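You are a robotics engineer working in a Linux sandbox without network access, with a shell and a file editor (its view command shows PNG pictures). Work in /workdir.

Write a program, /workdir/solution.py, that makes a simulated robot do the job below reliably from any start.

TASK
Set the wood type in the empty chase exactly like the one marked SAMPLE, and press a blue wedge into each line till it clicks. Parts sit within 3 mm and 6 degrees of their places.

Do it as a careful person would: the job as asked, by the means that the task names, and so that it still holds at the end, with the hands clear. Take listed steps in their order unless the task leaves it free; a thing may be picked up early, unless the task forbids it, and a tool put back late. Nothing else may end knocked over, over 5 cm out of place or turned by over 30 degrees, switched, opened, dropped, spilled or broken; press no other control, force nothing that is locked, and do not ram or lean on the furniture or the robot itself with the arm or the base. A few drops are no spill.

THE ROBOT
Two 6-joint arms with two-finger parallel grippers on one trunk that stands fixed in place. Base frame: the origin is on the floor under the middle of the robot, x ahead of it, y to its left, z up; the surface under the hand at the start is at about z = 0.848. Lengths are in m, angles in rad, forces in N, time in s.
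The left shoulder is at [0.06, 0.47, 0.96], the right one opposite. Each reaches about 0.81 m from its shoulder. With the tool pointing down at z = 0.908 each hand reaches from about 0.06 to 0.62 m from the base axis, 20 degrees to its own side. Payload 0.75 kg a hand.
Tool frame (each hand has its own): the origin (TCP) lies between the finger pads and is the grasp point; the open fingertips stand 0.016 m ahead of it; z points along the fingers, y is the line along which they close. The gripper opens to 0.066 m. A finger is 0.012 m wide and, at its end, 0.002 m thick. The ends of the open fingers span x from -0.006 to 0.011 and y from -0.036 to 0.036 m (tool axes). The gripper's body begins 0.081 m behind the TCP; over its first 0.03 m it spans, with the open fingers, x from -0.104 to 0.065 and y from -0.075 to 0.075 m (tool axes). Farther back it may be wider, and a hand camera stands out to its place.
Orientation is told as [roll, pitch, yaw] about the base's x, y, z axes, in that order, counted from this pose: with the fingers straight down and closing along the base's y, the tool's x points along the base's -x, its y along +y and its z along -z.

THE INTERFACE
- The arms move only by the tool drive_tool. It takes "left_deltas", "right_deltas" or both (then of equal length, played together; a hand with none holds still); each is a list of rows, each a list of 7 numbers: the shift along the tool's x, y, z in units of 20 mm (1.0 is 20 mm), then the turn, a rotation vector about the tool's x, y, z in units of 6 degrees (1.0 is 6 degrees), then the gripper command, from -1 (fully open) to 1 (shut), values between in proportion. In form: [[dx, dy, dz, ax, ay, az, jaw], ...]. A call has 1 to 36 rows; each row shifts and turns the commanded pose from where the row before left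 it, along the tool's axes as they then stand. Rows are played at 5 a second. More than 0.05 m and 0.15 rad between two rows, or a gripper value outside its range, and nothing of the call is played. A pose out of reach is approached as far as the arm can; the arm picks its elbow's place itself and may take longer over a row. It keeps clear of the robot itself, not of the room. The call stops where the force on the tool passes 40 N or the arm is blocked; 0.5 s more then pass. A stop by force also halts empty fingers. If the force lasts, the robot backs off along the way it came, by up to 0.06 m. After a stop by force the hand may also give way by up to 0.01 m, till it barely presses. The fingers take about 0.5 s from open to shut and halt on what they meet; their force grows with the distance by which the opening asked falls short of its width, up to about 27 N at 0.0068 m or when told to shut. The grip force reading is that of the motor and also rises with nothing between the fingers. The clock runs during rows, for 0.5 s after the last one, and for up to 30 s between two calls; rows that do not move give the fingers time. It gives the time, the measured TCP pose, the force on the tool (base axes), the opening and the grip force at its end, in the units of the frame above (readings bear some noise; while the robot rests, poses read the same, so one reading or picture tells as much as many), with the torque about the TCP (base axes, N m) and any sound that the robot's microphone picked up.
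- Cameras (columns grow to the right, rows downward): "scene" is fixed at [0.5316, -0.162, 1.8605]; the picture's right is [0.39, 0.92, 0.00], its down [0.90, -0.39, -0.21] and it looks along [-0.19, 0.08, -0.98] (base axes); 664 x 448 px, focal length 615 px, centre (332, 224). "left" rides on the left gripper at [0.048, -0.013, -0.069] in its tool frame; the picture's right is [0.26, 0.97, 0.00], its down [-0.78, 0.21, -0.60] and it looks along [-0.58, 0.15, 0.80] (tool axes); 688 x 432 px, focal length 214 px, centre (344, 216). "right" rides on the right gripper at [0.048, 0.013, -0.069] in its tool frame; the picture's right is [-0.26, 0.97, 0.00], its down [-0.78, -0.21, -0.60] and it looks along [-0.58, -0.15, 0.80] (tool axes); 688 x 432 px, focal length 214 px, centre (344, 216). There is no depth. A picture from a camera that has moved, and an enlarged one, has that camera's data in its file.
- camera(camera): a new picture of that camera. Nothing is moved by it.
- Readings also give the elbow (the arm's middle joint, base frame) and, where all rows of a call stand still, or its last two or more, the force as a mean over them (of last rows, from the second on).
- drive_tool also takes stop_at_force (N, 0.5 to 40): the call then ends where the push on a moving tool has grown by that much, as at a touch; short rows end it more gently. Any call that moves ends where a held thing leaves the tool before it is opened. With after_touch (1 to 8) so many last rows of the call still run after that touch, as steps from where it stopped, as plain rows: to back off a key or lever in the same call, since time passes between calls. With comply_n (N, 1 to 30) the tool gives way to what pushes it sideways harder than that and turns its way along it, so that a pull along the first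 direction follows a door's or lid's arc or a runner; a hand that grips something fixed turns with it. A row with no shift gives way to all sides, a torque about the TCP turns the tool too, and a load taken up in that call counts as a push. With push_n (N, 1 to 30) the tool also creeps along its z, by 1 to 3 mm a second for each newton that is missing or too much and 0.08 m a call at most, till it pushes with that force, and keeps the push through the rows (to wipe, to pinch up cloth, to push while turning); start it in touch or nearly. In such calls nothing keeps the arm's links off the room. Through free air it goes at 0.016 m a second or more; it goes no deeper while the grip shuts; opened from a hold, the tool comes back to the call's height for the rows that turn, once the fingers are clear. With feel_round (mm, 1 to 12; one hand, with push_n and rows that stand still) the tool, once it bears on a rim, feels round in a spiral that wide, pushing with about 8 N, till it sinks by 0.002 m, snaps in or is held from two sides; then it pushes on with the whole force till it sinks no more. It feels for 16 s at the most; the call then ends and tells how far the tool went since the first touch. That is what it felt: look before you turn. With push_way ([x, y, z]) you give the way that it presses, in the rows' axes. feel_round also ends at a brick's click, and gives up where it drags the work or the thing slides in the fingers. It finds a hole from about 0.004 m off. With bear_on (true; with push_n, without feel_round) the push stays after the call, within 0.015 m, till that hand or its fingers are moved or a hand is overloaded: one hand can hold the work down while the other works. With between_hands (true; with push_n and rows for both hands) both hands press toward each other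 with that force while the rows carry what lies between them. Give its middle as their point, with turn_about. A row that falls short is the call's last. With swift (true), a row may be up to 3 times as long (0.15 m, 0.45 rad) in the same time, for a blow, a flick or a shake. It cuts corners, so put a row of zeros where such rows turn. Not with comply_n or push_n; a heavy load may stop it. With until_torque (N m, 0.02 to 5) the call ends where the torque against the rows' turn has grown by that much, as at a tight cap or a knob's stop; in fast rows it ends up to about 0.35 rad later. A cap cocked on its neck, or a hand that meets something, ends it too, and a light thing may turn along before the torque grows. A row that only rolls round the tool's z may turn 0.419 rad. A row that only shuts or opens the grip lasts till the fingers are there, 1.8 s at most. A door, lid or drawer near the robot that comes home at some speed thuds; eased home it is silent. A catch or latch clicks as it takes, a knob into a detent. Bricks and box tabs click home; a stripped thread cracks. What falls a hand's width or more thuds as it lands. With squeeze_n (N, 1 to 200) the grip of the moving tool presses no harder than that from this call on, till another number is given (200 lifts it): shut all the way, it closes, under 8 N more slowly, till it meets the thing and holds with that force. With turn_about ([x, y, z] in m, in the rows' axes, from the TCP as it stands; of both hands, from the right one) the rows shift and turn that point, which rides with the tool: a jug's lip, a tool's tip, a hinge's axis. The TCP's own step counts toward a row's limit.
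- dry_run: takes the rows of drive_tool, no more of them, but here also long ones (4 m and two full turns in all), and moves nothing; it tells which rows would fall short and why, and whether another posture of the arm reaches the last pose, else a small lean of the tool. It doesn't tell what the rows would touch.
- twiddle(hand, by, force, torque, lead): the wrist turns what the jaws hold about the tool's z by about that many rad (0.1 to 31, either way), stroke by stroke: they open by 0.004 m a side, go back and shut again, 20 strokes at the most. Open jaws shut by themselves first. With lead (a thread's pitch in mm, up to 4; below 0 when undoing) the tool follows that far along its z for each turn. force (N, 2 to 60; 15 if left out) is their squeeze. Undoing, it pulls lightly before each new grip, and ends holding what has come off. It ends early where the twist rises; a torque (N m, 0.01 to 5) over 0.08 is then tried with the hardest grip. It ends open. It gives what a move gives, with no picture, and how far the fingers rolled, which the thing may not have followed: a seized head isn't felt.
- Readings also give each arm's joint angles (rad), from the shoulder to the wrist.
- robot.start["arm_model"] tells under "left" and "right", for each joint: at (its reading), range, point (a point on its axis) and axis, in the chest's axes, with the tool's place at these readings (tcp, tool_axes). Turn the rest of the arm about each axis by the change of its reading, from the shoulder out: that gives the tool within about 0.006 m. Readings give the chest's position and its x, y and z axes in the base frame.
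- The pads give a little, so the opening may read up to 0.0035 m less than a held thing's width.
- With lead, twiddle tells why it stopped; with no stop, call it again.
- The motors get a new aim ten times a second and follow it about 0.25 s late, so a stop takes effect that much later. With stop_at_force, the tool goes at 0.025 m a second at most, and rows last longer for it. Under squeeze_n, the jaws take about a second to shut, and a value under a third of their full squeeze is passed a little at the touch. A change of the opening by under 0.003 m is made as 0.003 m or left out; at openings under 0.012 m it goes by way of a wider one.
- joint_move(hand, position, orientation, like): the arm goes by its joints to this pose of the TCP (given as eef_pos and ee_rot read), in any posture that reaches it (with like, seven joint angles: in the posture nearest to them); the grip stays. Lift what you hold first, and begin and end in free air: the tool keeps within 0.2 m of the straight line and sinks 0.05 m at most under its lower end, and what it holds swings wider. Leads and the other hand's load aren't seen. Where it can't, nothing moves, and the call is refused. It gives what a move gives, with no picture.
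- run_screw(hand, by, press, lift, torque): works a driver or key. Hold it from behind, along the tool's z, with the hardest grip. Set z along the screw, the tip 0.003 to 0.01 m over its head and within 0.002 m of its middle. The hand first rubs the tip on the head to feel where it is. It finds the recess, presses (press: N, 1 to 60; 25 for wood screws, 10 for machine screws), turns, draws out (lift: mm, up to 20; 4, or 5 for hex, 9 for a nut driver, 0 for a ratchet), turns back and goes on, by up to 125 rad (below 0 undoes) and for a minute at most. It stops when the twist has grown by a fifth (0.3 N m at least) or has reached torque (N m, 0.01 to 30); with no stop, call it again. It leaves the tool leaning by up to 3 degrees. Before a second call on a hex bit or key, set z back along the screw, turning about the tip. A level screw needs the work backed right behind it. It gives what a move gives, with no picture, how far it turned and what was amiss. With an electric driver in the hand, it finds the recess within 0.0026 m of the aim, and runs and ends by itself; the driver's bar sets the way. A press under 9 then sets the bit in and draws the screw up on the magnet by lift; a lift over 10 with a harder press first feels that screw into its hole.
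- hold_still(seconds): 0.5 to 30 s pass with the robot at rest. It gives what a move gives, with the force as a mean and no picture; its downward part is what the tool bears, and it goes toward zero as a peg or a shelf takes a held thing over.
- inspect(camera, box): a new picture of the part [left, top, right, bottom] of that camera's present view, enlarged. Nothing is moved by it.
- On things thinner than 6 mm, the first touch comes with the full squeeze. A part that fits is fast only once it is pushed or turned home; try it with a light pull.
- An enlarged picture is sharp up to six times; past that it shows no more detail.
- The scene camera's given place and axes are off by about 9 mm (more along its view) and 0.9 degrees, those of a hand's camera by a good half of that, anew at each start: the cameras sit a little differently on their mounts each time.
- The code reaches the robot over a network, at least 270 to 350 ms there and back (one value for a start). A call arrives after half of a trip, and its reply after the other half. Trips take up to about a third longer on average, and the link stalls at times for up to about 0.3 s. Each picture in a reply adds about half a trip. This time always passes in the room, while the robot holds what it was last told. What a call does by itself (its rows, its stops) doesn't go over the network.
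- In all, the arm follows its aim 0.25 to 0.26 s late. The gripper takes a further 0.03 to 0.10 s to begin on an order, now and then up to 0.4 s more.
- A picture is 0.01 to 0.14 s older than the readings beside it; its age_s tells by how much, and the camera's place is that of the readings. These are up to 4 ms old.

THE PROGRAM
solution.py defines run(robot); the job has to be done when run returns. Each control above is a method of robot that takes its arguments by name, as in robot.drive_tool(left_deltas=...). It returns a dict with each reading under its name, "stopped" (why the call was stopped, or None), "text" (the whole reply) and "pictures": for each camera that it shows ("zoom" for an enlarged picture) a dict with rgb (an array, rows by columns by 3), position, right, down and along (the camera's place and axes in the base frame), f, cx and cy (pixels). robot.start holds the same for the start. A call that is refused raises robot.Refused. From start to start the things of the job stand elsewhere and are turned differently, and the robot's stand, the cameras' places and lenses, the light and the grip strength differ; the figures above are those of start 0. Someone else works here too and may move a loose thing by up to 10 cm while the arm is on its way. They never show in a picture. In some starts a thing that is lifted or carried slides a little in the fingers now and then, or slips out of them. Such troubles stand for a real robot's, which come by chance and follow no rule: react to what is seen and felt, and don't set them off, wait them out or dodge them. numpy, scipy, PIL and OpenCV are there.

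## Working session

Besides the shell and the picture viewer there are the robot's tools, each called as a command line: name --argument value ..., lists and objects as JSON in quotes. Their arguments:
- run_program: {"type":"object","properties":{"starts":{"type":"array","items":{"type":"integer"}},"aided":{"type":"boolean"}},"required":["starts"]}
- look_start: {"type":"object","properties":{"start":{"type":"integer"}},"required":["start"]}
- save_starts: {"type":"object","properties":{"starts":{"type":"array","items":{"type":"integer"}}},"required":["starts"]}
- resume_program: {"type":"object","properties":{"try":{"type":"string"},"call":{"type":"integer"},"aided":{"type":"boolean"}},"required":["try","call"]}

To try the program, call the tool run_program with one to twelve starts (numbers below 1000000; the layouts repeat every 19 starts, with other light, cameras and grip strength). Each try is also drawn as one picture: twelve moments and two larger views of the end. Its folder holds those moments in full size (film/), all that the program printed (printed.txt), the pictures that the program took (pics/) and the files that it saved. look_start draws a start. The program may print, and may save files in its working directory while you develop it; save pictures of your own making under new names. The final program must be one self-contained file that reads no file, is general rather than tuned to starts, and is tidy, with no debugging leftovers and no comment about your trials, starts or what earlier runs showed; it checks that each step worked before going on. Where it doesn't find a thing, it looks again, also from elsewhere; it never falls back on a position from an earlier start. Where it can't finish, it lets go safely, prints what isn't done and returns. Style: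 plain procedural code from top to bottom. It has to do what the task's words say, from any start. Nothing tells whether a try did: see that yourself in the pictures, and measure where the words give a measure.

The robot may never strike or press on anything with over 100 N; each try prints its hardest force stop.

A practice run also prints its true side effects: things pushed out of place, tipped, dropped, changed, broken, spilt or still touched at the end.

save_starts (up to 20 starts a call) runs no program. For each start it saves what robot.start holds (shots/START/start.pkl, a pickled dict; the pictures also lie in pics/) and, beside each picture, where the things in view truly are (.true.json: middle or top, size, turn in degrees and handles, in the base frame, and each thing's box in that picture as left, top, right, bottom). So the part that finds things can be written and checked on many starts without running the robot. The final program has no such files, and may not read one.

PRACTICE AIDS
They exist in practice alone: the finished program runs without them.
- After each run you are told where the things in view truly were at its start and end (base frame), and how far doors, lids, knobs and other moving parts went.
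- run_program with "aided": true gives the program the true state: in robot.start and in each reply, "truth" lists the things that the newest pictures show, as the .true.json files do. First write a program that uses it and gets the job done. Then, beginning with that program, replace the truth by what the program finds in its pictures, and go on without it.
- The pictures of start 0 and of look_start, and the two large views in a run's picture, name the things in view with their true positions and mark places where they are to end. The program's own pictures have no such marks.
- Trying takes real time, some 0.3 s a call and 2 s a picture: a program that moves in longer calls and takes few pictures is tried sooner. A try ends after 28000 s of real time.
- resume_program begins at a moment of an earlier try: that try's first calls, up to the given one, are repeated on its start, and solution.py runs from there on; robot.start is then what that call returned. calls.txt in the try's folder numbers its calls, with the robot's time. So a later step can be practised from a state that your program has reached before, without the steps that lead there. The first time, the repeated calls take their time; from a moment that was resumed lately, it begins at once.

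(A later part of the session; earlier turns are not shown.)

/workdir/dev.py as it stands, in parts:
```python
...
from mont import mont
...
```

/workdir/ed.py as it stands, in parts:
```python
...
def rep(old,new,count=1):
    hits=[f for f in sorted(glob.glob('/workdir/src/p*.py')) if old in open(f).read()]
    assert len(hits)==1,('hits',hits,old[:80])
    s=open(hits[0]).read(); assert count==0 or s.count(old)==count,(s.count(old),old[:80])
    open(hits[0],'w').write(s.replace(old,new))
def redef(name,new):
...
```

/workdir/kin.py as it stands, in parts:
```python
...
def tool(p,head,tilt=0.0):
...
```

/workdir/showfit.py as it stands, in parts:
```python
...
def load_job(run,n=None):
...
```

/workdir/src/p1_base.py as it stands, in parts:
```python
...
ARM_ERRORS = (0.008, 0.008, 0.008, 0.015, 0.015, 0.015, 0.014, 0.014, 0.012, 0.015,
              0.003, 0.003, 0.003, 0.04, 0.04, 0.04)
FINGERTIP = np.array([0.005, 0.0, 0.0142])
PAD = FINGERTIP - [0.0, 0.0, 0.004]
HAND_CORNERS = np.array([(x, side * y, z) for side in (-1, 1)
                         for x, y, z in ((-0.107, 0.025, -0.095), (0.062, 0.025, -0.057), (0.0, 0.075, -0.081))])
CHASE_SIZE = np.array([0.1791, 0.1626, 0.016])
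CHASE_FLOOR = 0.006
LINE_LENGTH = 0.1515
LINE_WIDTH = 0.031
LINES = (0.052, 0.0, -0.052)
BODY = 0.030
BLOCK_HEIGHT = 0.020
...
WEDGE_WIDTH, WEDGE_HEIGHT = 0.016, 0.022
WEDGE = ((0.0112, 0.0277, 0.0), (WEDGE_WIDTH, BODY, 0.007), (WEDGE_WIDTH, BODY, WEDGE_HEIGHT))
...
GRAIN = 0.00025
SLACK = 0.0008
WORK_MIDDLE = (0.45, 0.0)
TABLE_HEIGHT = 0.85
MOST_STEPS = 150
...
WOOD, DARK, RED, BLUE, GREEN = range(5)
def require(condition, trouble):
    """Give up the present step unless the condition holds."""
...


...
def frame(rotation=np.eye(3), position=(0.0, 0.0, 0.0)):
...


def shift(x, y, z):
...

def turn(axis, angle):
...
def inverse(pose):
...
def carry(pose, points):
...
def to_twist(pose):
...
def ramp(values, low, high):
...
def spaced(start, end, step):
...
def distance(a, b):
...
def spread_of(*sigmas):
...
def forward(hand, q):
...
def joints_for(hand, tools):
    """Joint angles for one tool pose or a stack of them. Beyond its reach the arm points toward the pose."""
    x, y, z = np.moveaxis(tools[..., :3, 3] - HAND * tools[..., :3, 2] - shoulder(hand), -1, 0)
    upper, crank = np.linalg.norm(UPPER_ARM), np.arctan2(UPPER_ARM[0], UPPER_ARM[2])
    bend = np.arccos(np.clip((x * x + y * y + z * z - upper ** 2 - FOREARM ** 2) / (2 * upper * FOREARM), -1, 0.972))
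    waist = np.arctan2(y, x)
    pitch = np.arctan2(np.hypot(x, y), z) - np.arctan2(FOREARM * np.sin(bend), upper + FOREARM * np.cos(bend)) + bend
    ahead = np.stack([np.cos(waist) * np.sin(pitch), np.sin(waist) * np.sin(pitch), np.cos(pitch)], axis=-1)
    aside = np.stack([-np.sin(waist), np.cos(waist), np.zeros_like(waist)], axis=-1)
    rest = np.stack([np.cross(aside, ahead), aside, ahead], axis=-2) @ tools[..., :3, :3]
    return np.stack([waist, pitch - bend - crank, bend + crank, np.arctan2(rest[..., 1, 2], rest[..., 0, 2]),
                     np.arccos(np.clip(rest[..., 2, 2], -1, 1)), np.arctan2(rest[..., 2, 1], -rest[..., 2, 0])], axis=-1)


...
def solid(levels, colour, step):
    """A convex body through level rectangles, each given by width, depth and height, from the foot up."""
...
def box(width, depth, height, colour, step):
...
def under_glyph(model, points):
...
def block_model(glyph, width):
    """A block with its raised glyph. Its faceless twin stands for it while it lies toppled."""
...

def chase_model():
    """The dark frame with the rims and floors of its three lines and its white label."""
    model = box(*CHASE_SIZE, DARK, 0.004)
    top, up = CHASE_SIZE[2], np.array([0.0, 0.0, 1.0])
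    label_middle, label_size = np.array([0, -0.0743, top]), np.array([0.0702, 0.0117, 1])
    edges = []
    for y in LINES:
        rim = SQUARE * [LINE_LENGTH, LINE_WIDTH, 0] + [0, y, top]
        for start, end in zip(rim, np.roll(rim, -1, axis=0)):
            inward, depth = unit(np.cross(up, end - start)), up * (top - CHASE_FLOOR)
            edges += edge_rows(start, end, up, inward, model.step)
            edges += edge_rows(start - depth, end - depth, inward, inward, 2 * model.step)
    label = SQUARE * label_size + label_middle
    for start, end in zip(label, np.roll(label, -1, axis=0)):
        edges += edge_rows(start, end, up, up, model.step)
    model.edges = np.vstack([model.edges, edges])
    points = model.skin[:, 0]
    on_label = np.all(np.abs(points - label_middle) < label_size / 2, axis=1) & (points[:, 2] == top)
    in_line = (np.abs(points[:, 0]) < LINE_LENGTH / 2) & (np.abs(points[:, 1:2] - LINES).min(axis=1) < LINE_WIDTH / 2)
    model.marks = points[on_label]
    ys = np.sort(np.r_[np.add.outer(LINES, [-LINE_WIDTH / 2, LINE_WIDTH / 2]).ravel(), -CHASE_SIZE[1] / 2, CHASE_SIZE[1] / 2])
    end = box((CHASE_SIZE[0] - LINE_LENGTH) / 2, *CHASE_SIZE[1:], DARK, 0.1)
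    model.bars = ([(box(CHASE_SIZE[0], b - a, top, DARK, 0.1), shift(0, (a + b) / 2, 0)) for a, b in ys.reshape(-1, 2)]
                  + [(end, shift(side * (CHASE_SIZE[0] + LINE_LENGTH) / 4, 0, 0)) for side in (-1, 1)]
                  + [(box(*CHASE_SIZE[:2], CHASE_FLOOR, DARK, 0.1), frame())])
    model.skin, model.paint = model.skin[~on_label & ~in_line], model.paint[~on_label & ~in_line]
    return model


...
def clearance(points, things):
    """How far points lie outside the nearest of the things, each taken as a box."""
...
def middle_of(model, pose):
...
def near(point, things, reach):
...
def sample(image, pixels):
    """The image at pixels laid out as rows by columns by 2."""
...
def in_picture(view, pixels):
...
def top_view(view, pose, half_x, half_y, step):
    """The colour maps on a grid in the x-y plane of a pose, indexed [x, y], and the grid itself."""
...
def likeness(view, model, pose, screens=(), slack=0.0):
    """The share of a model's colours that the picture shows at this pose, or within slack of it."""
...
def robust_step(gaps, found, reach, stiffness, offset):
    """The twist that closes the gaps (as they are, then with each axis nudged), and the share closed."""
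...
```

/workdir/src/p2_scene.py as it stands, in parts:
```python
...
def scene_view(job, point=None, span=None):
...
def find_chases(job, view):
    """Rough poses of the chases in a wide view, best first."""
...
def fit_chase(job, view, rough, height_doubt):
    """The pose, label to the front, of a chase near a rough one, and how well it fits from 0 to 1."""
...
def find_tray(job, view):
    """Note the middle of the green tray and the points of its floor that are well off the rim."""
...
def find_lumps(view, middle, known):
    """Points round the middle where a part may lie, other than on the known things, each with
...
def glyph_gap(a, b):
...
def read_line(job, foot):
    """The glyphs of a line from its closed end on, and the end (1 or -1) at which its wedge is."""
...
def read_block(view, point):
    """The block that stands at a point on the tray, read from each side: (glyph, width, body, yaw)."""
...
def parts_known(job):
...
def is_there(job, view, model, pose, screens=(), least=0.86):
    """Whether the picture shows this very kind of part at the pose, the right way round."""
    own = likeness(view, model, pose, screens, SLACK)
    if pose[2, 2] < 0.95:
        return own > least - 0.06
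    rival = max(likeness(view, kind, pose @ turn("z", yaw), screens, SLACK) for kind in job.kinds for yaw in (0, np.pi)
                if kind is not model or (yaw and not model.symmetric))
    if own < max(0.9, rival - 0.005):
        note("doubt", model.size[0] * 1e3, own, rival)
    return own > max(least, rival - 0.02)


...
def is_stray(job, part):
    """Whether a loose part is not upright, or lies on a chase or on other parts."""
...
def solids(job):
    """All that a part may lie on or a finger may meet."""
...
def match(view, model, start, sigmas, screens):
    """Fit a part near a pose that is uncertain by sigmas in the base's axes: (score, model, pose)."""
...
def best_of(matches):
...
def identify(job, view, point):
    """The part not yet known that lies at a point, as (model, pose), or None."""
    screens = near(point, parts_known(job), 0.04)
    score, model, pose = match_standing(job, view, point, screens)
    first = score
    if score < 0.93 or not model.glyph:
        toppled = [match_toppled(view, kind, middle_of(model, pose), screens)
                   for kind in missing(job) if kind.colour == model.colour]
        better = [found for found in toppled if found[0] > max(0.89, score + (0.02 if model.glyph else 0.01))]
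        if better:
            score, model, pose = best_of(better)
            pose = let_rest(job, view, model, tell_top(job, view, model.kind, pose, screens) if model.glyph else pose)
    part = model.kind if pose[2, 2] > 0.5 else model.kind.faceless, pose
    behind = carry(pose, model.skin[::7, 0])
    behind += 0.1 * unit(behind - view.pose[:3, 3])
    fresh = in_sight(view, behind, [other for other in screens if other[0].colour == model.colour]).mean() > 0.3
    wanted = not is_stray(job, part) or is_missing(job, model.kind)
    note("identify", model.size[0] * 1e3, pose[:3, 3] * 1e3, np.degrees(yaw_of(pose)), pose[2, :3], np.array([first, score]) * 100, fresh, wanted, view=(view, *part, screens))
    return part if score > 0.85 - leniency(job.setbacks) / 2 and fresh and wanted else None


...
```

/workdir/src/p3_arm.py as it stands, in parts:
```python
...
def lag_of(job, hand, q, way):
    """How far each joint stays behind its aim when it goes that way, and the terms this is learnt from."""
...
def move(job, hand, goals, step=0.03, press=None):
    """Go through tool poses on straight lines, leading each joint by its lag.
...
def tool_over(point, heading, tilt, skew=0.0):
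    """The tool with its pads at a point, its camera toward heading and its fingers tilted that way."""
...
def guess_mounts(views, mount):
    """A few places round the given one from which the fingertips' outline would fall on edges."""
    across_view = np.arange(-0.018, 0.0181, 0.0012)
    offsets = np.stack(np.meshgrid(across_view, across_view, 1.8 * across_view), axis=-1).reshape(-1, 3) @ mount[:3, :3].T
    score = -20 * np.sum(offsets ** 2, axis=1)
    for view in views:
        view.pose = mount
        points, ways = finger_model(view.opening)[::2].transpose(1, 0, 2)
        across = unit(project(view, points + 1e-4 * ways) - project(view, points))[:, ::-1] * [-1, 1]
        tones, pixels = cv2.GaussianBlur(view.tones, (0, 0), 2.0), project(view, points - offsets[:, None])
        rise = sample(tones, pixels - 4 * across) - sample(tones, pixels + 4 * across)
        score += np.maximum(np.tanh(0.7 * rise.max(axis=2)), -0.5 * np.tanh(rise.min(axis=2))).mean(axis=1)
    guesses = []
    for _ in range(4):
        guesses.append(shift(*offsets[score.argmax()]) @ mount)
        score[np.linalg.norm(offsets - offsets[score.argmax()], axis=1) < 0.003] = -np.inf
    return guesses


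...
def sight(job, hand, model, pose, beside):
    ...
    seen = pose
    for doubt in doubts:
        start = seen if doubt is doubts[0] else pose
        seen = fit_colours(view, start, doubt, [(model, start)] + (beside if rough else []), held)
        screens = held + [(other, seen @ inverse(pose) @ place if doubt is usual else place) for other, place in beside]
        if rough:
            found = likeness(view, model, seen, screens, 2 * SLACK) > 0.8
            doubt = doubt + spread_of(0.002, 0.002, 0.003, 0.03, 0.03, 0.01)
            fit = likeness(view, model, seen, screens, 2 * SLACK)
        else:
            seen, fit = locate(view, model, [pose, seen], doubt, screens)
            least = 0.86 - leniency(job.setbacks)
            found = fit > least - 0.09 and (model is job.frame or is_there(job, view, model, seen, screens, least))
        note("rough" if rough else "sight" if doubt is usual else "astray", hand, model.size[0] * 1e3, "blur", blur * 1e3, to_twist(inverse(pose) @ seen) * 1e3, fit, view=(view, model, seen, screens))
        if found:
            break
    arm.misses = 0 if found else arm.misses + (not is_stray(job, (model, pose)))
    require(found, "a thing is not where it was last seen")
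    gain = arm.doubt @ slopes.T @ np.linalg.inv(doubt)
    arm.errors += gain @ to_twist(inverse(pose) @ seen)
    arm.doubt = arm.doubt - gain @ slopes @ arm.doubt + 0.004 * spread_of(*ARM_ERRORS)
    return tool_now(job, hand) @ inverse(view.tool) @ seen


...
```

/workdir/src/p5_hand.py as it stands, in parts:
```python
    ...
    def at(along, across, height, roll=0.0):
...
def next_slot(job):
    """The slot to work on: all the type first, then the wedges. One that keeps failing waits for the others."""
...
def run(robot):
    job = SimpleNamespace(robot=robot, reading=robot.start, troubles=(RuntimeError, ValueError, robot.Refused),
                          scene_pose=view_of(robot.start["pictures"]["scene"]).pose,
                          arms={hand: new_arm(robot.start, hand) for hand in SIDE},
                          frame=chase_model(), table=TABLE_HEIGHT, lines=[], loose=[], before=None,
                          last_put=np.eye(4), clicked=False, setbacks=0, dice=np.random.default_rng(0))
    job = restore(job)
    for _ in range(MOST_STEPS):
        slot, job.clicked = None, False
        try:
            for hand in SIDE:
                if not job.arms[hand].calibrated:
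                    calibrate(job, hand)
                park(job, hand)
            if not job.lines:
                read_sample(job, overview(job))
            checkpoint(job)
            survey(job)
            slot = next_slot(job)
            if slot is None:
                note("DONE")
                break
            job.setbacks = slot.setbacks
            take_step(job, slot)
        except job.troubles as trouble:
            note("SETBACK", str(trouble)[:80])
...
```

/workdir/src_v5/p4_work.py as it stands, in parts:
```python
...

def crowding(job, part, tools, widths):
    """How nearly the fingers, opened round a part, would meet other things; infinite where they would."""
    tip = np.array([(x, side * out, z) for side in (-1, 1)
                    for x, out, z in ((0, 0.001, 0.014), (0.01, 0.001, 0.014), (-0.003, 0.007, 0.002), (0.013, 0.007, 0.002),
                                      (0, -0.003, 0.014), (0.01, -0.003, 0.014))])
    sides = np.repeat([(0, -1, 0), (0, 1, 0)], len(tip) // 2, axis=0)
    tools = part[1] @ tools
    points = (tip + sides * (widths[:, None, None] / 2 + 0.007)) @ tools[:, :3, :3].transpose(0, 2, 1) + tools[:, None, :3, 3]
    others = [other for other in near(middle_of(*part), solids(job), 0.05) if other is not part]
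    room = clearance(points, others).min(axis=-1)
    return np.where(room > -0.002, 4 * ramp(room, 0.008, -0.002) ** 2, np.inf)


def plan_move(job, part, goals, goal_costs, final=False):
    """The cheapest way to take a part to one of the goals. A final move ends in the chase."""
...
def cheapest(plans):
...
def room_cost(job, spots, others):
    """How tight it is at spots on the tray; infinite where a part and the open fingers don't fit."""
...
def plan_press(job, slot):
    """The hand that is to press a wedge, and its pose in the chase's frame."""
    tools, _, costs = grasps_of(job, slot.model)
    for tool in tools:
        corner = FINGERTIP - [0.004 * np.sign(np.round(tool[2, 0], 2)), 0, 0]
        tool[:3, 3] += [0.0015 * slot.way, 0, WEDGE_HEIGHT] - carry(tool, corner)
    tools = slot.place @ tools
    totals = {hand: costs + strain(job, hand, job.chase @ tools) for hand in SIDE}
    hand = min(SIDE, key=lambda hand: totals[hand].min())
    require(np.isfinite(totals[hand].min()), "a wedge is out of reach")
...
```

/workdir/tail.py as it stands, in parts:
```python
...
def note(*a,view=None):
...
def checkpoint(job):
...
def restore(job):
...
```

View /workdir/v/f.png

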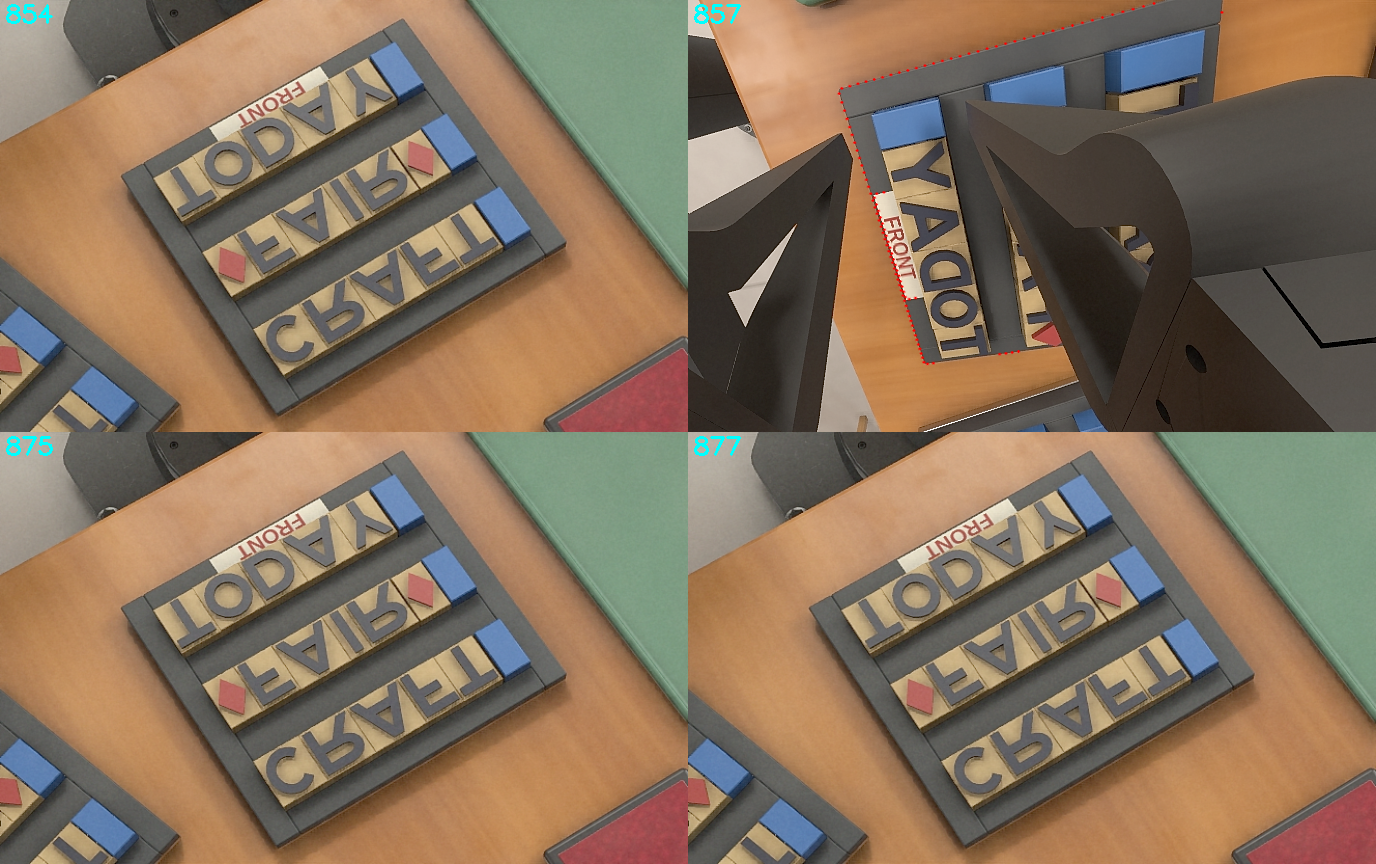

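```bash
cd /workdir && cat > t29.py <<'E'
import sys;A=sys.argv;sys.argv=['x'];__name__='m'
exec(open('/workdir/showfit.py').read())
import re
for run in sorted(sum((glob.glob('/workdir/runs/'+a+'*') for a in A[1:]),[])):
    L=open(run+'/notes.txt').read().split('\n');P=[]
    for l in L:
        m=re.match(r'#(\d+) press (\d+) \[(.*)\] \((.*)\)',l)
        if m:
            if m[2]=='0': P.append([])
            P[-1].append((int(m[1]),int(m[2]),np.array(m[3].split(),float),np.array(m[4].split(),float)))
    s=run[-12:]
    for p in P:
        job=load_job(run.split('/')[-1],p[0][0])
        for line in job.lines:
            for sl in line: sl.filled=sl.seated
        slot=next_slot(job);hand,tool=plan_press(job,slot)
        R=job.chase[:3,:3]
        s+=' | F%2d q%+d%+d t%+3.0f a%+.1f c%+.1f dz%.1f'%(p[-1][1],round(tool[0,1]),round(tool[1,1]),np.degrees(np.arcsin(tool[2,0])),slot.way*(p[-1][2]@R)[0],(p[-1][2]@R)[1],p[0][2][2]-p[-1][2][2])
    print(s)
E
python3 t29.py 023 024 025
```

```text
/023_start18 | F 6 q+0+1 t+15 a+0.7 c+0.4 dz1.3 | F 2 q+0+1 t+15 a+0.5 c+0.1 dz1.2 | F 0 q+0-1 t+15 a-0.4 c-0.8 dz0.0
/023_start22 | F 4 q+0+1 t+15 a+0.2 c-0.3 dz1.5 | F 4 q+0+1 t+15 a-0.3 c-0.3 dz1.1 | F 4 q+0-1 t+15 a-1.0 c+0.1 dz1.4
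/023_start23 | F 4 q+0+1 t+15 a-0.2 c-0.1 dz1.6 | F 4 q+0+1 t+15 a+0.2 c+0.4 dz1.4 | F 6 q+0-1 t+15 a-1.2 c-0.4 dz1.8
/023_start25 | F 2 q+0+1 t+15 a+1.1 c+0.4 dz1.6 | F10 q+0+1 t+15 a+0.7 c+1.0 dz1.8 | F 6 q+0-1 t+15 a+0.3 c+0.3 dz1.6
/023_start28 | F 6 q+0+1 t+20 a-0.2 c+0.6 dz1.8 | F 4 q+0+1 t+15 a-0.3 c+0.4 dz1.5 | F 4 q+0+1 t+15 a-0.8 c+0.8 dz1.6
/023_start35 | F 0 q+0+1 t+20 a+1.8 c+0.6 dz0.0 | F 4 q+0+1 t+15 a-0.7 c-0.0 dz1.5 | F 8 q+0+1 t+15 a+0.3 c-0.2 dz1.6
/024_start11 | F 4 q+0+1 t+15 a+1.5 c+0.8 dz1.4 | F 2 q+0-1 t+15 a-0.5 c+0.4 dz1.3 | F 4 q+0-1 t+15 a-1.0 c-0.3 dz1.4
/024_start13 | F10 q+0+1 t+15 a+0.7 c-0.1 dz1.4 | F 6 q+0-1 t+15 a-0.3 c+0.2 dz1.7 | F 8 q+0-1 t+15 a-0.1 c+0.9 dz1.1
/024_start16 | F 6 q+0+1 t+15 a+0.5 c+1.0 dz2.0 | F 4 q+0+1 t+15 a+0.1 c+0.2 dz1.5 | F 4 q+0+1 t+15 a-0.3 c-0.3 dz1.2
s/024_start3 | F 4 q+0+1 t+15 a+0.7 c-0.2 dz1.2 | F 4 q+0+1 t+15 a+0.5 c-0.1 dz1.3 | F 2 q+0-1 t+15 a+0.7 c-0.3 dz0.6
s/024_start5 | F 8 q+0-1 t+15 a+0.7 c-0.7 dz1.2 | F 8 q+0-1 t+15 a-0.0 c+0.1 dz1.4 | F 2 q+0-1 t+15 a+0.3 c+0.1 dz0.9
s/024_start7 | F 4 q+0+1 t+15 a+0.5 c-0.0 dz1.1 | F 4 q+0-1 t+15 a+0.2 c-0.8 dz1.4 | F 2 q+0-1 t+15 a+1.0 c-0.3 dz1.6
025_start101 | F 2 q+0+1 t+15 a+1.3 c+0.9 dz1.3 | F 6 q+0+1 t+15 a+0.2 c+0.1 dz1.3 | F 8 q+0-1 t+15 a-0.4 c+0.7 dz1.3
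025_start102 | F 2 q+0+1 t+15 a+0.4 c-0.1 dz1.7 | F10 q+0-1 t+15 a+1.0 c+0.6 dz1.0 | F 2 q+0-1 t+15 a+1.0 c+0.6 dz0.9
025_start103 | F 6 q+0+1 t+15 a+0.0 c-0.5 dz1.2 | F 8 q+0+1 t+15 a-0.2 c+0.7 dz1.9 | F 6 q+0+1 t+15 a-0.1 c+0.2 dz1.5
025_start104 | F 4 q+0+1 t+20 a-0.1 c+1.3 dz1.5 | F10 q+0+1 t+15 a+0.1 c+0.1 dz1.9 | F10 q+0+1 t+15 a+0.2 c+0.4 dz1.6
025_start105 | F 8 q+0+1 t+15 a-0.0 c-0.3 dz1.5 | F 2 q+0-1 t+15 a+0.4 c+1.4 dz0.8 | F 4 q+0-1 t+15 a+0.7 c+1.2 dz1.4
025_start106 | F 4 q+0+1 t+15 a+1.3 c+0.7 dz0.9 | F 4 q+0-1 t+15 a-0.6 c+1.4 dz1.1 | F 6 q+0-1 t+15 a+2.1 c-0.6 dz1.1
025_start107 | F 8 q+0+1 t+20 a-0.2 c+0.7 dz1.2 | F12 q+0+1 t+15 a+0.5 c+1.3 dz1.5 | F 8 q+0+1 t+15 a+1.2 c+0.4 dz1.5
025_start108 | F 2 q+0+1 t+15 a+0.5 c+1.7 dz1.8 | F 8 q+0-1 t+15 a-0.0 c+0.7 dz1.3 | F 4 q+0-1 t+15 a+0.5 c+0.5 dz1.1
025_start109 | F 2 q+0+1 t+15 a+0.3 c+0.9 dz1.6 | F 4 q+0+1 t+15 a-0.2 c+0.6 dz1.6 | F 2 q+0-1 t+15 a+0.2 c+0.8 dz1.0
025_start110 | F 8 q+0+1 t+15 a-0.1 c-0.4 dz1.1 | F 2 q+0-1 t+15 a+0.2 c+0.9 dz0.9 | F10 q+0-1 t+15 a-0.2 c+0.4 dz1.1
025_start111 | F 6 q+0+1 t+20 a-0.5 c+0.2 dz1.3 | F 8 q+0+1 t+15 a-0.5 c+0.3 dz2.0 | F18 q+0+1 t+15 a-2.0 c-0.3 dz1.7
025_start112 | F 2 q+0+1 t+15 a+0.4 c+0.2 dz1.3 | F 4 q+0-1 t+15 a+0.3 c-0.1 dz1.0 | F 8 q+0-1 t+15 a+1.3 c-0.2 dz1.7
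```

```bash
cd /workdir && python3 - <<'E'
from ed import *
rep("corner = FINGERTIP - [0.004 * np.sign(np.round(tool[2, 0], 2)), 0, 0]\n        tool[:3, 3] += [0.0015 * slot.way, 0, WEDGE_HEIGHT] - carry(tool, corner)",
    "lower_half = FINGERTIP - [0.0025 * np.sign(np.round(tool[2, 0], 2)), 0, 0]\n        tool[:3, 3] += [0.0015 * slot.way, 0, WEDGE_HEIGHT] - carry(tool, lower_half)")
rep("troubles=(RuntimeError, ValueError, robot.Refused),","\n                          troubles=(RuntimeError, ValueError, cv2.error, robot.Refused),")
rep("reading=robot.start, \n","reading=robot.start,\n")
E
cat > final.py <<'E'
import glob,re,sys
s=''.join(open(f).read() for f in sorted(glob.glob('/workdir/src/p*.py')))
for old in ("    if own < max(0.9, rival - 0.005):\n","    first = score\n","            fit = likeness(view, model, seen, screens, 2 * SLACK)\n","    job = restore(job)\n","            checkpoint(job)\n"):
    assert s.count(old)==1,old
    s=s.replace(old,'')
s=re.sub(r'^ *note\(.*\n','',s,flags=re.M)
s=re.sub(r'\n{4,}','\n\n\n',s).rstrip('\n')+'\n'
open(sys.argv[1],'w').write(s)
for n,l in enumerate(s.split('\n'),1):
    if len(l)>120: print(n,len(l),l)
E
python3 final.py v/clean.py; python3 -m pyflakes v/clean.py 2>&1 | head; wc v/clean.py
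```

```text
147 121                      np.arccos(np.clip(rest[..., 2, 2], -1, 1)), np.arctan2(rest[..., 2, 1], -rest[..., 2, 0])], axis=-1)
167 122         skin += [(point, normal) for ends in zip(spaced(a, d, step), spaced(b, c, step)) for point in spaced(*ends, step)]
224 126     ys = np.sort(np.r_[np.add.outer(LINES, [-LINE_WIDTH / 2, LINE_WIDTH / 2]).ravel(), -CHASE_SIZE[1] / 2, CHASE_SIZE[1] / 2])
272 127             paint[face[under_glyph(model, model.skin[face, 0] + rise * to_eye[face] / share[face, None])]] = model.glyph.colour
372 127     cells = np.clip(rows + 0.5, 0, height - 1).astype(np.int32) * width + np.clip(columns + 0.5, 0, width - 1).astype(np.int32)
541 121     screens = [(row, rough @ shift(0, y, CHASE_FLOOR)) for y in LINES if wood_share(view, rough @ shift(0, y, 0)) > 0.05]
666 136             pose, fit = max((fit_chase(job, view, rough @ turn("z", yaw), 0.015) for yaw in (0, np.pi / 2)), key=lambda found: found[1])
715 131         pose, fit = max((fit_chase(job, view, rough @ turn("z", yaw), 1e-5) for yaw in (0, np.pi / 2)), key=lambda found: found[1])
769 122     return parts_known(job) + [(bar, chase @ place) for chase in (job.chase, job.sample) for bar, place in job.frame.bars]
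802 143         score, model, pose = best_of(match(view, kind, pose @ turn("z", quarter * np.pi / 2), (slack, slack, 1e-5, 1e-5, 1e-5, swing), screens)
821 124     return best_of(flat + [(score - (0.07 if pose[2, 2] > 0.95 else 0.035), model, pose) for score, model, pose in leaning])
881 122     change = np.abs(sample(wide.maps - job.before.maps, pixels)[..., [WOOD, BLUE]]).sum(axis=2) * in_picture(wide, pixels)
922 128                            errors=np.zeros(16), doubt=spread_of(*ARM_ERRORS), misses=0, calibrated=False, load=None, grasp=None)
998 131     aim = np.clip(joints_for(hand, arm.aim), *np.sort([q + lag_of(job, hand, q, np.full(6, sign))[0] for sign in (-1, 1)], axis=0))
1002 127         levers = np.array([forward(hand, last)[2, 3] - forward(hand, last + nudge)[2, 3] for nudge in 1e-5 * np.eye(6)]) / 1e-5
1003 132         count = int(max(np.linalg.norm(goal[:3, 3] - start[:3, 3]) / step, np.abs(last - first).max() / (4 * max(step, 0.008)))) + 1
1067 122     offsets = np.stack(np.meshgrid(across_view, across_view, 1.8 * across_view), axis=-1).reshape(-1, 3) @ mount[:3, :3].T
1096 121         step, share = robust_step(np.hstack(gaps), np.hstack(found), reach, stiffness, to_twist(inverse(mount) @ fitted))
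1141 122     doubts = [usual] if rough or model is job.frame else [astray] * 2 if is_stray(job, (model, pose)) else [usual, astray]
1222 126     tools = [tool_over((0, 0, above - 0.008 * abs(skew)), quarter * np.pi / 2, tilt, skew) for quarter, tilt, skew in choices]
1236 125                     for x, out, z in ((0, 0.001, 0.014), (0.01, 0.001, 0.014), (-0.003, 0.007, 0.002), (0.013, 0.007, 0.002),
1240 126     points = (tip + sides * (widths[:, None, None] / 2 + 0.007)) @ tools[:, :3, :3].transpose(0, 2, 1) + tools[:, None, :3, 3]
1301 126     return cheapest(plan_move(job, other, spots, room_cost(job, spots, job.loose + [(part[0], place)])) for other in blockers)
1467 121         move(job, hand, [at(-lead - more * (along > 0.001), across, -0.002 - more * (height > 0.002))], 0.003, press=0.0)
1569 125     slots = [next(slot for slot in line if not slot.filled or slot is line[-1]) for line in job.lines if not line[-1].locked]
python3.13: No module named pyflakes
 1632 10469 81539 v/clean.py
```

```bash
cd /workdir && rm -rf src_v6 && cp -r src src_v6 && python3 - <<'E'
from ed import *
rep('''    return np.stack([waist, pitch - bend - crank, bend + crank, np.arctan2(rest[..., 1, 2], rest[..., 0, 2]),
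                     np.arccos(np.clip(rest[..., 2, 2], -1, 1)), np.arctan2(rest[..., 2, 1], -rest[..., 2, 0])], axis=-1)
''','''    wrist = (np.arctan2(rest[..., 1, 2], rest[..., 0, 2]), np.arccos(np.clip(rest[..., 2, 2], -1, 1)),
             np.arctan2(rest[..., 2, 1], -rest[..., 2, 0]))
    return np.stack([waist, pitch - bend - crank, bend + crank, *wrist], axis=-1)
''')
rep('''        skin += [(point, normal) for ends in zip(spaced(a, d, step), spaced(b, c, step)) for point in spaced(*ends, step)]
''','''        for start, end in zip(spaced(a, d, step), spaced(b, c, step)):
            skin += [(point, normal) for point in spaced(start, end, step)]
''')
rep('''    ys = np.sort(np.r_[np.add.outer(LINES, [-LINE_WIDTH / 2, LINE_WIDTH / 2]).ravel(), -CHASE_SIZE[1] / 2, CHASE_SIZE[1] / 2])
    end = box((CHASE_SIZE[0] - LINE_LENGTH) / 2, *CHASE_SIZE[1:], DARK, 0.1)
    model.bars = ([(box(CHASE_SIZE[0], b - a, top, DARK, 0.1), shift(0, (a + b) / 2, 0)) for a, b in ys.reshape(-1, 2)]
                  + [(end, shift(side * (CHASE_SIZE[0] + LINE_LENGTH) / 4, 0, 0)) for side in (-1, 1)]
                  + [(box(*CHASE_SIZE[:2], CHASE_FLOOR, DARK, 0.1), frame())])
''','''''')
rep("    model.marks = points[on_label]\n","    model.marks, model.bars = points[on_label], chase_bars()\n")
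rep('''def chase_model():''','''def chase_bars():
    """The chase as boxes: the bars beside its lines, its two ends and its floor."""
    length, width, height = CHASE_SIZE
    walls = np.sort(np.r_[np.add.outer(LINES, [-LINE_WIDTH / 2, LINE_WIDTH / 2]).ravel(), -width / 2, width / 2])
    end = box((length - LINE_LENGTH) / 2, width, height, DARK, 0.1)
    return ([(box(length, b - a, height, DARK, 0.1), shift(0, (a + b) / 2, 0)) for a, b in walls.reshape(-1, 2)]
            + [(end, shift(side * (length + LINE_LENGTH) / 4, 0, 0)) for side in (-1, 1)]
            + [(box(length, width, CHASE_FLOOR, DARK, 0.1), frame())])


def chase_model():''')
rep('''            paint[face[under_glyph(model, model.skin[face, 0] + rise * to_eye[face] / share[face, None])]] = model.glyph.colour
''','''            behind_relief = under_glyph(model, model.skin[face, 0] + rise * to_eye[face] / share[face, None])
            paint[face[behind_relief]] = model.glyph.colour
''')
rep('''    cells = np.clip(rows + 0.5, 0, height - 1).astype(np.int32) * width + np.clip(columns + 0.5, 0, width - 1).astype(np.int32)
    return maps.take(cells * layers + paint)
''','''    rows = np.clip(rows + 0.5, 0, height - 1).astype(np.int32)
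    columns = np.clip(columns + 0.5, 0, width - 1).astype(np.int32)
    return maps.take((rows * width + columns) * layers + paint)
''')
rep('''    screens = [(row, rough @ shift(0, y, CHASE_FLOOR)) for y in LINES if wood_share(view, rough @ shift(0, y, 0)) > 0.05]
''','''    screens = [(row, rough @ shift(0, y, CHASE_FLOOR)) for y in LINES if wood_share(view, rough, y) > 0.05]
''')
redef('wood_share','''
def fit_chase_either_way(job, view, rough, height_doubt):
    """The better fit of a chase whose lines may run along or across the rough pose."""
    fits = [fit_chase(job, view, rough @ turn("z", yaw), height_doubt) for yaw in (0, np.pi / 2)]
    return max(fits, key=lambda fit: fit[1])


def wood_share(view, chase, y):
    face = chase @ shift(0, y, CHASE_FLOOR + BLOCK_HEIGHT)
    return top_view(view, face, LINE_LENGTH / 2, BODY / 2, 0.002)[0][..., WOOD].mean()
''')
rep('''        pose, fit = max((fit_chase(job, view, rough @ turn("z", yaw), 1e-5) for yaw in (0, np.pi / 2)), key=lambda found: found[1])
''','''        pose, fit = fit_chase_either_way(job, view, rough, 1e-5)
''')
redef('read_sample','''
def tell_chases(job, wide):
    """The poses of the sample, which is full of type, and of the empty chase."""
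    full = empty = None
    for rough in find_chases(job, wide):
        if full is None or empty is None:
            view = scene_view(job, rough[:3, 3], 0.27)
            pose, fit = fit_chase_either_way(job, view, rough, 0.015)
            if fit > 0.8 and min(wood_share(view, pose, y) for y in LINES) > 0.1:
                full = pose
            elif fit > 0.8:
                empty = pose
    require(full is not None and empty is not None, "the two chases are not in sight")
    return full, empty


def kind_for(glyph, readings, kinds):
    """The model of the tray's block that bears a glyph. Kinds keeps those made so far, by their reading."""
    gaps = [glyph_gap(glyph, other) + 40 * abs(body - BODY) for other, _, body, _ in readings]
    best = int(np.argmin(gaps))
    note("glyph", best, readings[best][1] * 1e3, readings[best][2] * 1e3, np.sort(gaps)[:5] * 100, np.sort([glyph_gap(readings[best][0], readings[k][0]) for k in kinds])[:2] * 100)
    require(gaps[best] < 0.25, "a letter of the sample is not on the tray")
    best = next(k for k in [*kinds, best] if glyph_gap(readings[k][0], readings[best][0]) < 0.12)
    return kinds.setdefault(best, block_model(*readings[best][:2]))


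def lay_out(models, y, wedge_end):
    """The slots of a line that these parts fill, from its closed end on."""
    widths = np.array([model.size[0] for model in models])
    require(abs(widths.sum() - LINE_LENGTH) < 0.008, "a line of the sample was misread")
    widths += (LINE_LENGTH - 0.001 - widths.sum()) / len(widths)
    places = wedge_end * (np.cumsum(widths) - widths / 2 - LINE_LENGTH / 2)
    return [SimpleNamespace(model=model, place=shift(x, y, CHASE_FLOOR), way=wedge_end,
                            seated=False, filled=False, locked=False, setbacks=0)
            for model, x in zip(models, places)]


def read_sample(job, wide):
    """Find both chases, read the sample and note, line by line, which kind of part goes where."""
    job.sample, job.chase = tell_chases(job, wide)
    job.table = job.chase[2, 3]
    texts = [read_line(job, job.sample @ shift(0, y, CHASE_FLOOR)) for y in LINES]

    find_tray(job, wide)
    view = scene_view(job, job.tray, 0.38)
    readings = [reading for point, on_tray in find_lumps(view, job.tray, []) if on_tray
                for reading in read_block(scene_view(job, point, 0.12), point)]
    require(readings, "there is no type on the tray")

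    wedge, kinds = solid(WEDGE, BLUE, 0.0015), {}
    job.lines = [lay_out([kind_for(glyph, readings, kinds) for glyph in glyphs] + [wedge], y, wedge_end)
                 for y, (glyphs, wedge_end) in zip(LINES, texts)]
    job.kinds = [wedge, *kinds.values()]
    job.upright = np.angle(sum(np.exp(1j * readings[k][3]) for k, model in kinds.items() if not model.symmetric))
''')
rep('''    return parts_known(job) + [(bar, chase @ place) for chase in (job.chase, job.sample) for bar, place in job.frame.bars]
''','''    bars = [(bar, chase @ place) for chase in (job.chase, job.sample) for bar, place in job.frame.bars]
    return parts_known(job) + bars
''')
rep('''        score, model, pose = best_of(match(view, kind, pose @ turn("z", quarter * np.pi / 2), (slack, slack, 1e-5, 1e-5, 1e-5, swing), screens)
''','''        sigmas = slack, slack, 1e-5, 1e-5, 1e-5, swing
        score, model, pose = best_of(match(view, kind, pose @ turn("z", quarter * np.pi / 2), sigmas, screens)
''')
rep('''    return best_of(flat + [(score - (0.07 if pose[2, 2] > 0.95 else 0.035), model, pose) for score, model, pose in leaning])
''','''    leaning = [(score - (0.07 if pose[2, 2] > 0.95 else 0.035), model, pose) for score, model, pose in leaning]
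    return best_of(flat + leaning)
''')
rep('''    change = np.abs(sample(wide.maps - job.before.maps, pixels)[..., [WOOD, BLUE]]).sum(axis=2) * in_picture(wide, pixels)
    change, found = ndimage.gaussian_filter(change, 4), []
''','''    change = np.abs(sample(wide.maps - job.before.maps, pixels)[..., [WOOD, BLUE]]).sum(axis=2)
    change, found = ndimage.gaussian_filter(change * in_picture(wide, pixels), 4), []
''')
rep('''errors=np.zeros(16), doubt=spread_of(*ARM_ERRORS), misses=0, calibrated=False, load=None, grasp=None)''',
'''errors=np.zeros(len(ARM_ERRORS)), doubt=spread_of(*ARM_ERRORS), misses=0,
                           calibrated=False, load=None, grasp=None, taken_at=None)''')
rep('''    aim = np.clip(joints_for(hand, arm.aim), *np.sort([q + lag_of(job, hand, q, np.full(6, sign))[0] for sign in (-1, 1)], axis=0))
''','''    dead_band = np.sort([q + lag_of(job, hand, q, np.full(6, sign))[0] for sign in (-1, 1)], axis=0)
    aim = np.clip(joints_for(hand, arm.aim), *dead_band)
''')
rep('''        levers = np.array([forward(hand, last)[2, 3] - forward(hand, last + nudge)[2, 3] for nudge in 1e-5 * np.eye(6)]) / 1e-5
        count = int(max(np.linalg.norm(goal[:3, 3] - start[:3, 3]) / step, np.abs(last - first).max() / (4 * max(step, 0.008)))) + 1
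''','''        heights = np.array([forward(hand, last + nudge)[2, 3] for nudge in 1e-5 * np.eye(6)])
        levers = (forward(hand, last)[2, 3] - heights) / 1e-5
        count = int(max(distance(goal, start) / step, np.abs(last - first).max() / (4 * max(step, 0.008)))) + 1
''')
rep('''    across_view = np.arange(-0.018, 0.0181, 0.0012)
    offsets = np.stack(np.meshgrid(across_view, across_view, 1.8 * across_view), axis=-1).reshape(-1, 3) @ mount[:3, :3].T
''','''    steps = np.arange(-0.018, 0.0181, 0.0012)
    offsets = np.stack(np.meshgrid(steps, steps, 1.8 * steps), axis=-1).reshape(-1, 3) @ mount[:3, :3].T
''')
rep('''        step, share = robust_step(np.hstack(gaps), np.hstack(found), reach, stiffness, to_twist(inverse(mount) @ fitted))
''','''        offset = to_twist(inverse(mount) @ fitted)
        step, share = robust_step(np.hstack(gaps), np.hstack(found), reach, stiffness, offset)
''')
rep('''    doubts = [usual] if rough or model is job.frame else [astray] * 2 if is_stray(job, (model, pose)) else [usual, astray]
''','''    stray = is_stray(job, (model, pose))
    doubts = [usual] if rough or model is job.frame else [astray if stray else usual, astray]
''')
rep("arm.misses + (not is_stray(job, (model, pose)))","arm.misses + (not stray)")
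rep('''    tools = [tool_over((0, 0, above - 0.008 * abs(skew)), quarter * np.pi / 2, tilt, skew) for quarter, tilt, skew in choices]
''','''    tools = [tool_over((0, 0, above - 0.008 * abs(skew)), quarter * np.pi / 2, tilt, skew)
             for quarter, tilt, skew in choices]
''')
redef('crowding','''
def crowding(job, part, tools, widths):
    """How nearly the fingers, opened round a part, would meet other things; infinite where they would."""
    finger = FINGER_CORNERS + np.multiply.outer(widths / 2 + 0.007, [[0, 1, 0]])
    fingers = np.concatenate([finger, finger * [1, -1, 1]], axis=1)
    points = np.array([carry(part[1] @ tool, corners) for tool, corners in zip(tools, fingers)])
    others = [other for other in near(middle_of(*part), solids(job), 0.05) if other is not part]
    room = clearance(points, others).min(axis=-1)
    return np.where(room > -0.002, 4 * ramp(room, 0.008, -0.002) ** 2, np.inf)
''')
rep('''HAND_CORNERS = ''','''FINGER_CORNERS = np.array([(0, -0.003, 0.014), (0.01, -0.003, 0.014), (0, 0.001, 0.014), (0.01, 0.001, 0.014),
                           (-0.003, 0.007, 0.002), (0.013, 0.007, 0.002)])
HAND_CORNERS = ''')
rep('''    return cheapest(plan_move(job, other, spots, room_cost(job, spots, job.loose + [(part[0], place)])) for other in blockers)
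''','''    room = room_cost(job, spots, job.loose + [(part[0], place)])
    return cheapest(plan_move(job, other, spots, room) for other in blockers)
''')
rep('''        move(job, hand, [at(-lead - more * (along > 0.001), across, -0.002 - more * (height > 0.002))], 0.003, press=0.0)
''','''        farther = at(-lead - more * (along > 0.001), across, -0.002 - more * (height > 0.002))
        move(job, hand, [farther], 0.003, press=0.0)
''')
rep('''    slots = [next(slot for slot in line if not slot.filled or slot is line[-1]) for line in job.lines if not line[-1].locked]
''','''    slots = [next((slot for slot in line if not slot.filled), line[-1]) for line in job.lines if not line[-1].locked]
''')
import glob
for f in glob.glob('src/p*.py'):
    s=open(f).read().replace('1e-5','TINY');open(f,'w').write(s)
rep("SLACK = 0.0008\n","SLACK = 0.0008\nTINY = 1e-5\n")
E
python3 final.py v/clean.py; sed -n 1,56p v/clean.py; grep -n "TINY" v/clean.py | cut -c1-130
```

```text
"""Copy the SAMPLE forme into the empty chase and lock each line with a wedge.

The scene camera reads the sample and lists the loose parts. The hand cameras measure each
part and the chase from close by. Poses are 4x4 matrices in the base frame. A part's or a
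chase's own frame stands under its middle, with x along the line of type and z up.
"""
from types import SimpleNamespace

import cv2
import numpy as np
from scipy import ndimage
from scipy.spatial.transform import Rotation

SIDE = {"left": 1.0, "right": -1.0}
DOWN = np.diag([-1.0, 1.0, -1.0])
SQUARE = np.array([(-0.5, -0.5, 0), (0.5, -0.5, 0), (0.5, 0.5, 0), (-0.5, 0.5, 0)])
UPPER_ARM = np.array([0.0595, 0.0, 0.3])
FOREARM = 0.3
HAND = 0.1998
JOINT_LIMITS = np.array([(-3.0, -1.75, 0.41, -3.0, 0.1, -3.02), (3.0, 1.2, 3.0, 3.0, 2.17, 3.02)])
FRICTION = np.array([0.003, 0.017, 0.007, 0.003, 0.004, 0.004])
STIFFNESS = np.array([100.0, 135.0, 200.0, 80.0, 80.0, 10.0])
ARM_ERRORS = (0.008, 0.008, 0.008, 0.015, 0.015, 0.015, 0.014, 0.014, 0.012, 0.015,
              0.003, 0.003, 0.003, 0.04, 0.04, 0.04)
FINGERTIP = np.array([0.005, 0.0, 0.0142])
PAD = FINGERTIP - [0.0, 0.0, 0.004]
FINGER_CORNERS = np.array([(0, -0.003, 0.014), (0.01, -0.003, 0.014), (0, 0.001, 0.014), (0.01, 0.001, 0.014),
                           (-0.003, 0.007, 0.002), (0.013, 0.007, 0.002)])
HAND_CORNERS = np.array([(x, side * y, z) for side in (-1, 1)
                         for x, y, z in ((-0.107, 0.025, -0.095), (0.062, 0.025, -0.057), (0.0, 0.075, -0.081))])

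CHASE_SIZE = np.array([0.1791, 0.1626, 0.016])
CHASE_FLOOR = 0.006
LINE_LENGTH = 0.1515
LINE_WIDTH = 0.031
LINES = (0.052, 0.0, -0.052)
BODY = 0.030
BLOCK_HEIGHT = 0.020
RELIEF = 0.003
WEDGE_WIDTH, WEDGE_HEIGHT = 0.016, 0.022
WEDGE = ((0.0112, 0.0277, 0.0), (WEDGE_WIDTH, BODY, 0.007), (WEDGE_WIDTH, BODY, WEDGE_HEIGHT))
TRAY_FLOOR = 0.004
GRAIN = 0.00025
SLACK = 0.0008
TINY = 1e-5
WORK_MIDDLE = (0.45, 0.0)
TABLE_HEIGHT = 0.85
MOST_STEPS = 150
MOST_SETBACKS = 12

WOOD, DARK, RED, BLUE, GREEN = range(5)


def require(condition, trouble):
    """Give up the present step unless the condition holds."""
    if not condition:
45:TINY = 1e-5
125:    slopes = np.array([to_twist(pivot @ from_twist(nudge) @ inverse(pivot)) for nudge in TINY * np.eye(6)]).T / TINY
471:    slopes, step = (gaps[1:] - gaps[0]) / TINY, np.zeros(6)
489:                         for nudge in np.vstack([np.zeros(6), TINY * np.eye(6)])])
554:    doubt = spread_of(0.004, 0.004, height_doubt, TINY, TINY, 0.04)
743:    pose, fit = fit_chase(job, view, job.chase, TINY)
747:        pose, fit = fit_chase_either_way(job, view, rough, TINY)
835:        sigmas = slack, slack, TINY, TINY, TINY, swing
850:            leaning.append(match(view, model, start, (0.003, 0.003, TINY, 0.15, 0.15, 0.3), screens))
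852:                flat.append(match(view, model, start, (0.003, 0.003, TINY, TINY, TINY, 0.3), screens))
854:    leaning += [match(view, *found[1:], (0.001, 0.001, TINY, 0.2, 0.2, 0.1), screens) for found in leaning[:8]]
1039:        heights = np.array([forward(hand, last + nudge)[2, 3] for nudge in TINY * np.eye(6)])
1040:        levers = (forward(hand, last)[2, 3] - heights) / TINY
1131:                     for nudge in np.vstack([np.zeros(6), TINY * np.eye(6)])]
1163:                       for nudge in TINY * np.eye(len(arm.errors))]).T / TINY
```

```bash
cd /workdir && python3 - <<'E'
s=open('src/p1_base.py').read()
i=s.index('def require(')
head='''"""Copy the SAMPLE forme into the empty chase and lock each line with a wedge.

The scene camera reads the sample and lists the loose parts. The hand cameras measure each
part and the chase from close by. After every step the table is looked over again, and the
next step is chosen from what is seen; run() at the end of the file is that loop.

Poses are 4x4 matrices in the base frame. A part's or a chase's own frame stands under its
middle, with x along the line of type and z up. A "thing" or "part" is a pair of a model and
its pose, a "doubt" is a covariance, and "screens" are things that may hide what is looked at.
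"""
from types import SimpleNamespace

import cv2
import numpy as np
from scipy import ndimage
from scipy.spatial.transform import Rotation

# The arms. ARM_ERRORS are the spreads of the errors of six joints, the scene frame and the tool.
SIDE = {"left": 1.0, "right": -1.0}
DOWN = np.diag([-1.0, 1.0, -1.0])
UPPER_ARM = np.array([0.0595, 0.0, 0.3])
FOREARM = 0.3
HAND = 0.1998
JOINT_LIMITS = np.array([(-3.0, -1.75, 0.41, -3.0, 0.1, -3.02), (3.0, 1.2, 3.0, 3.0, 2.17, 3.02)])
FRICTION = np.array([0.003, 0.017, 0.007, 0.003, 0.004, 0.004])
STIFFNESS = np.array([100.0, 135.0, 200.0, 80.0, 80.0, 10.0])
ARM_ERRORS = (0.008, 0.008, 0.008, 0.015, 0.015, 0.015, 0.014, 0.014, 0.012, 0.015,
              0.003, 0.003, 0.003, 0.04, 0.04, 0.04)

# The gripper, in the tool frame.
FINGERTIP = np.array([0.005, 0.0, 0.0142])
PAD = FINGERTIP - [0.0, 0.0, 0.004]
FINGER_CORNERS = np.array([(0, -0.003, 0.014), (0.01, -0.003, 0.014), (0, 0.001, 0.014), (0.01, 0.001, 0.014),
                           (-0.003, 0.007, 0.002), (0.013, 0.007, 0.002)])
HAND_CORNERS = np.array([(x, side * y, z) for side in (-1, 1)
                         for x, y, z in ((-0.107, 0.025, -0.095), (0.062, 0.025, -0.057), (0.0, 0.075, -0.081))])

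# Sizes of the chases, the type and the wedges.
CHASE_SIZE = np.array([0.1791, 0.1626, 0.016])
CHASE_FLOOR = 0.006
LINE_LENGTH = 0.1515
LINE_WIDTH = 0.031
LINES = (0.052, 0.0, -0.052)
BODY = 0.030
BLOCK_HEIGHT = 0.020
RELIEF = 0.003
WEDGE_WIDTH, WEDGE_HEIGHT = 0.016, 0.022
WEDGE = ((0.0112, 0.0277, 0.0), (WEDGE_WIDTH, BODY, 0.007), (WEDGE_WIDTH, BODY, WEDGE_HEIGHT))
TRAY_FLOOR = 0.004

# The table is searched round this point, at this height till its own has been measured.
WORK_MIDDLE = (0.45, 0.0)
TABLE_HEIGHT = 0.85

WOOD, DARK, RED, BLUE, GREEN = range(5)
SQUARE = np.array([(-0.5, -0.5, 0), (0.5, -0.5, 0), (0.5, 0.5, 0), (-0.5, 0.5, 0)])
GRAIN = 0.00025
SLACK = 0.0008
TINY = 1e-5
MOST_STEPS = 150
MOST_SETBACKS = 12


'''
open('src/p1_base.py','w').write(head+s[i:])
E
cat > xpaths.py <<'E'

_X={'reads':0,'found':0,'press':0}
def _h(job): return int(abs(job.robot.start['left_eef_pos'][0])*1e4)
_read=read_sample
def read_sample(job,wide):
    _X['reads']+=1
    require(_X['reads']>1+_h(job)%2,'INJECT read')
    note('read with',job.setbacks%3);_read(job,wide)
_identify=identify
def identify(job,view,point):
    part=_identify(job,view,point)
    if part and abs(part[0].size[0]-0.0135)<0.001 and not _X['found']:
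        if view.tool is None: return None
        _X['found']=1;note('INJECT found by hand')
    return part
_grasps=grasps_of
def grasps_of(job,model,up=None):
    if up is None: return _grasps(job,model)
    t,w,c=_grasps(job,model,up);c[-16:]-=7.0;return t,w,c
_press=press_wedge
def press_wedge(job,slot):
    if _X['press']==0:
        slot.seated=job.setbacks%4<3;_X['press']=not slot.seated;require(False,'INJECT no click')
    _press(job,slot)
E
python3 final.py v/clean.py; ./build.sh xpaths.py
```

```text
(no output)
```

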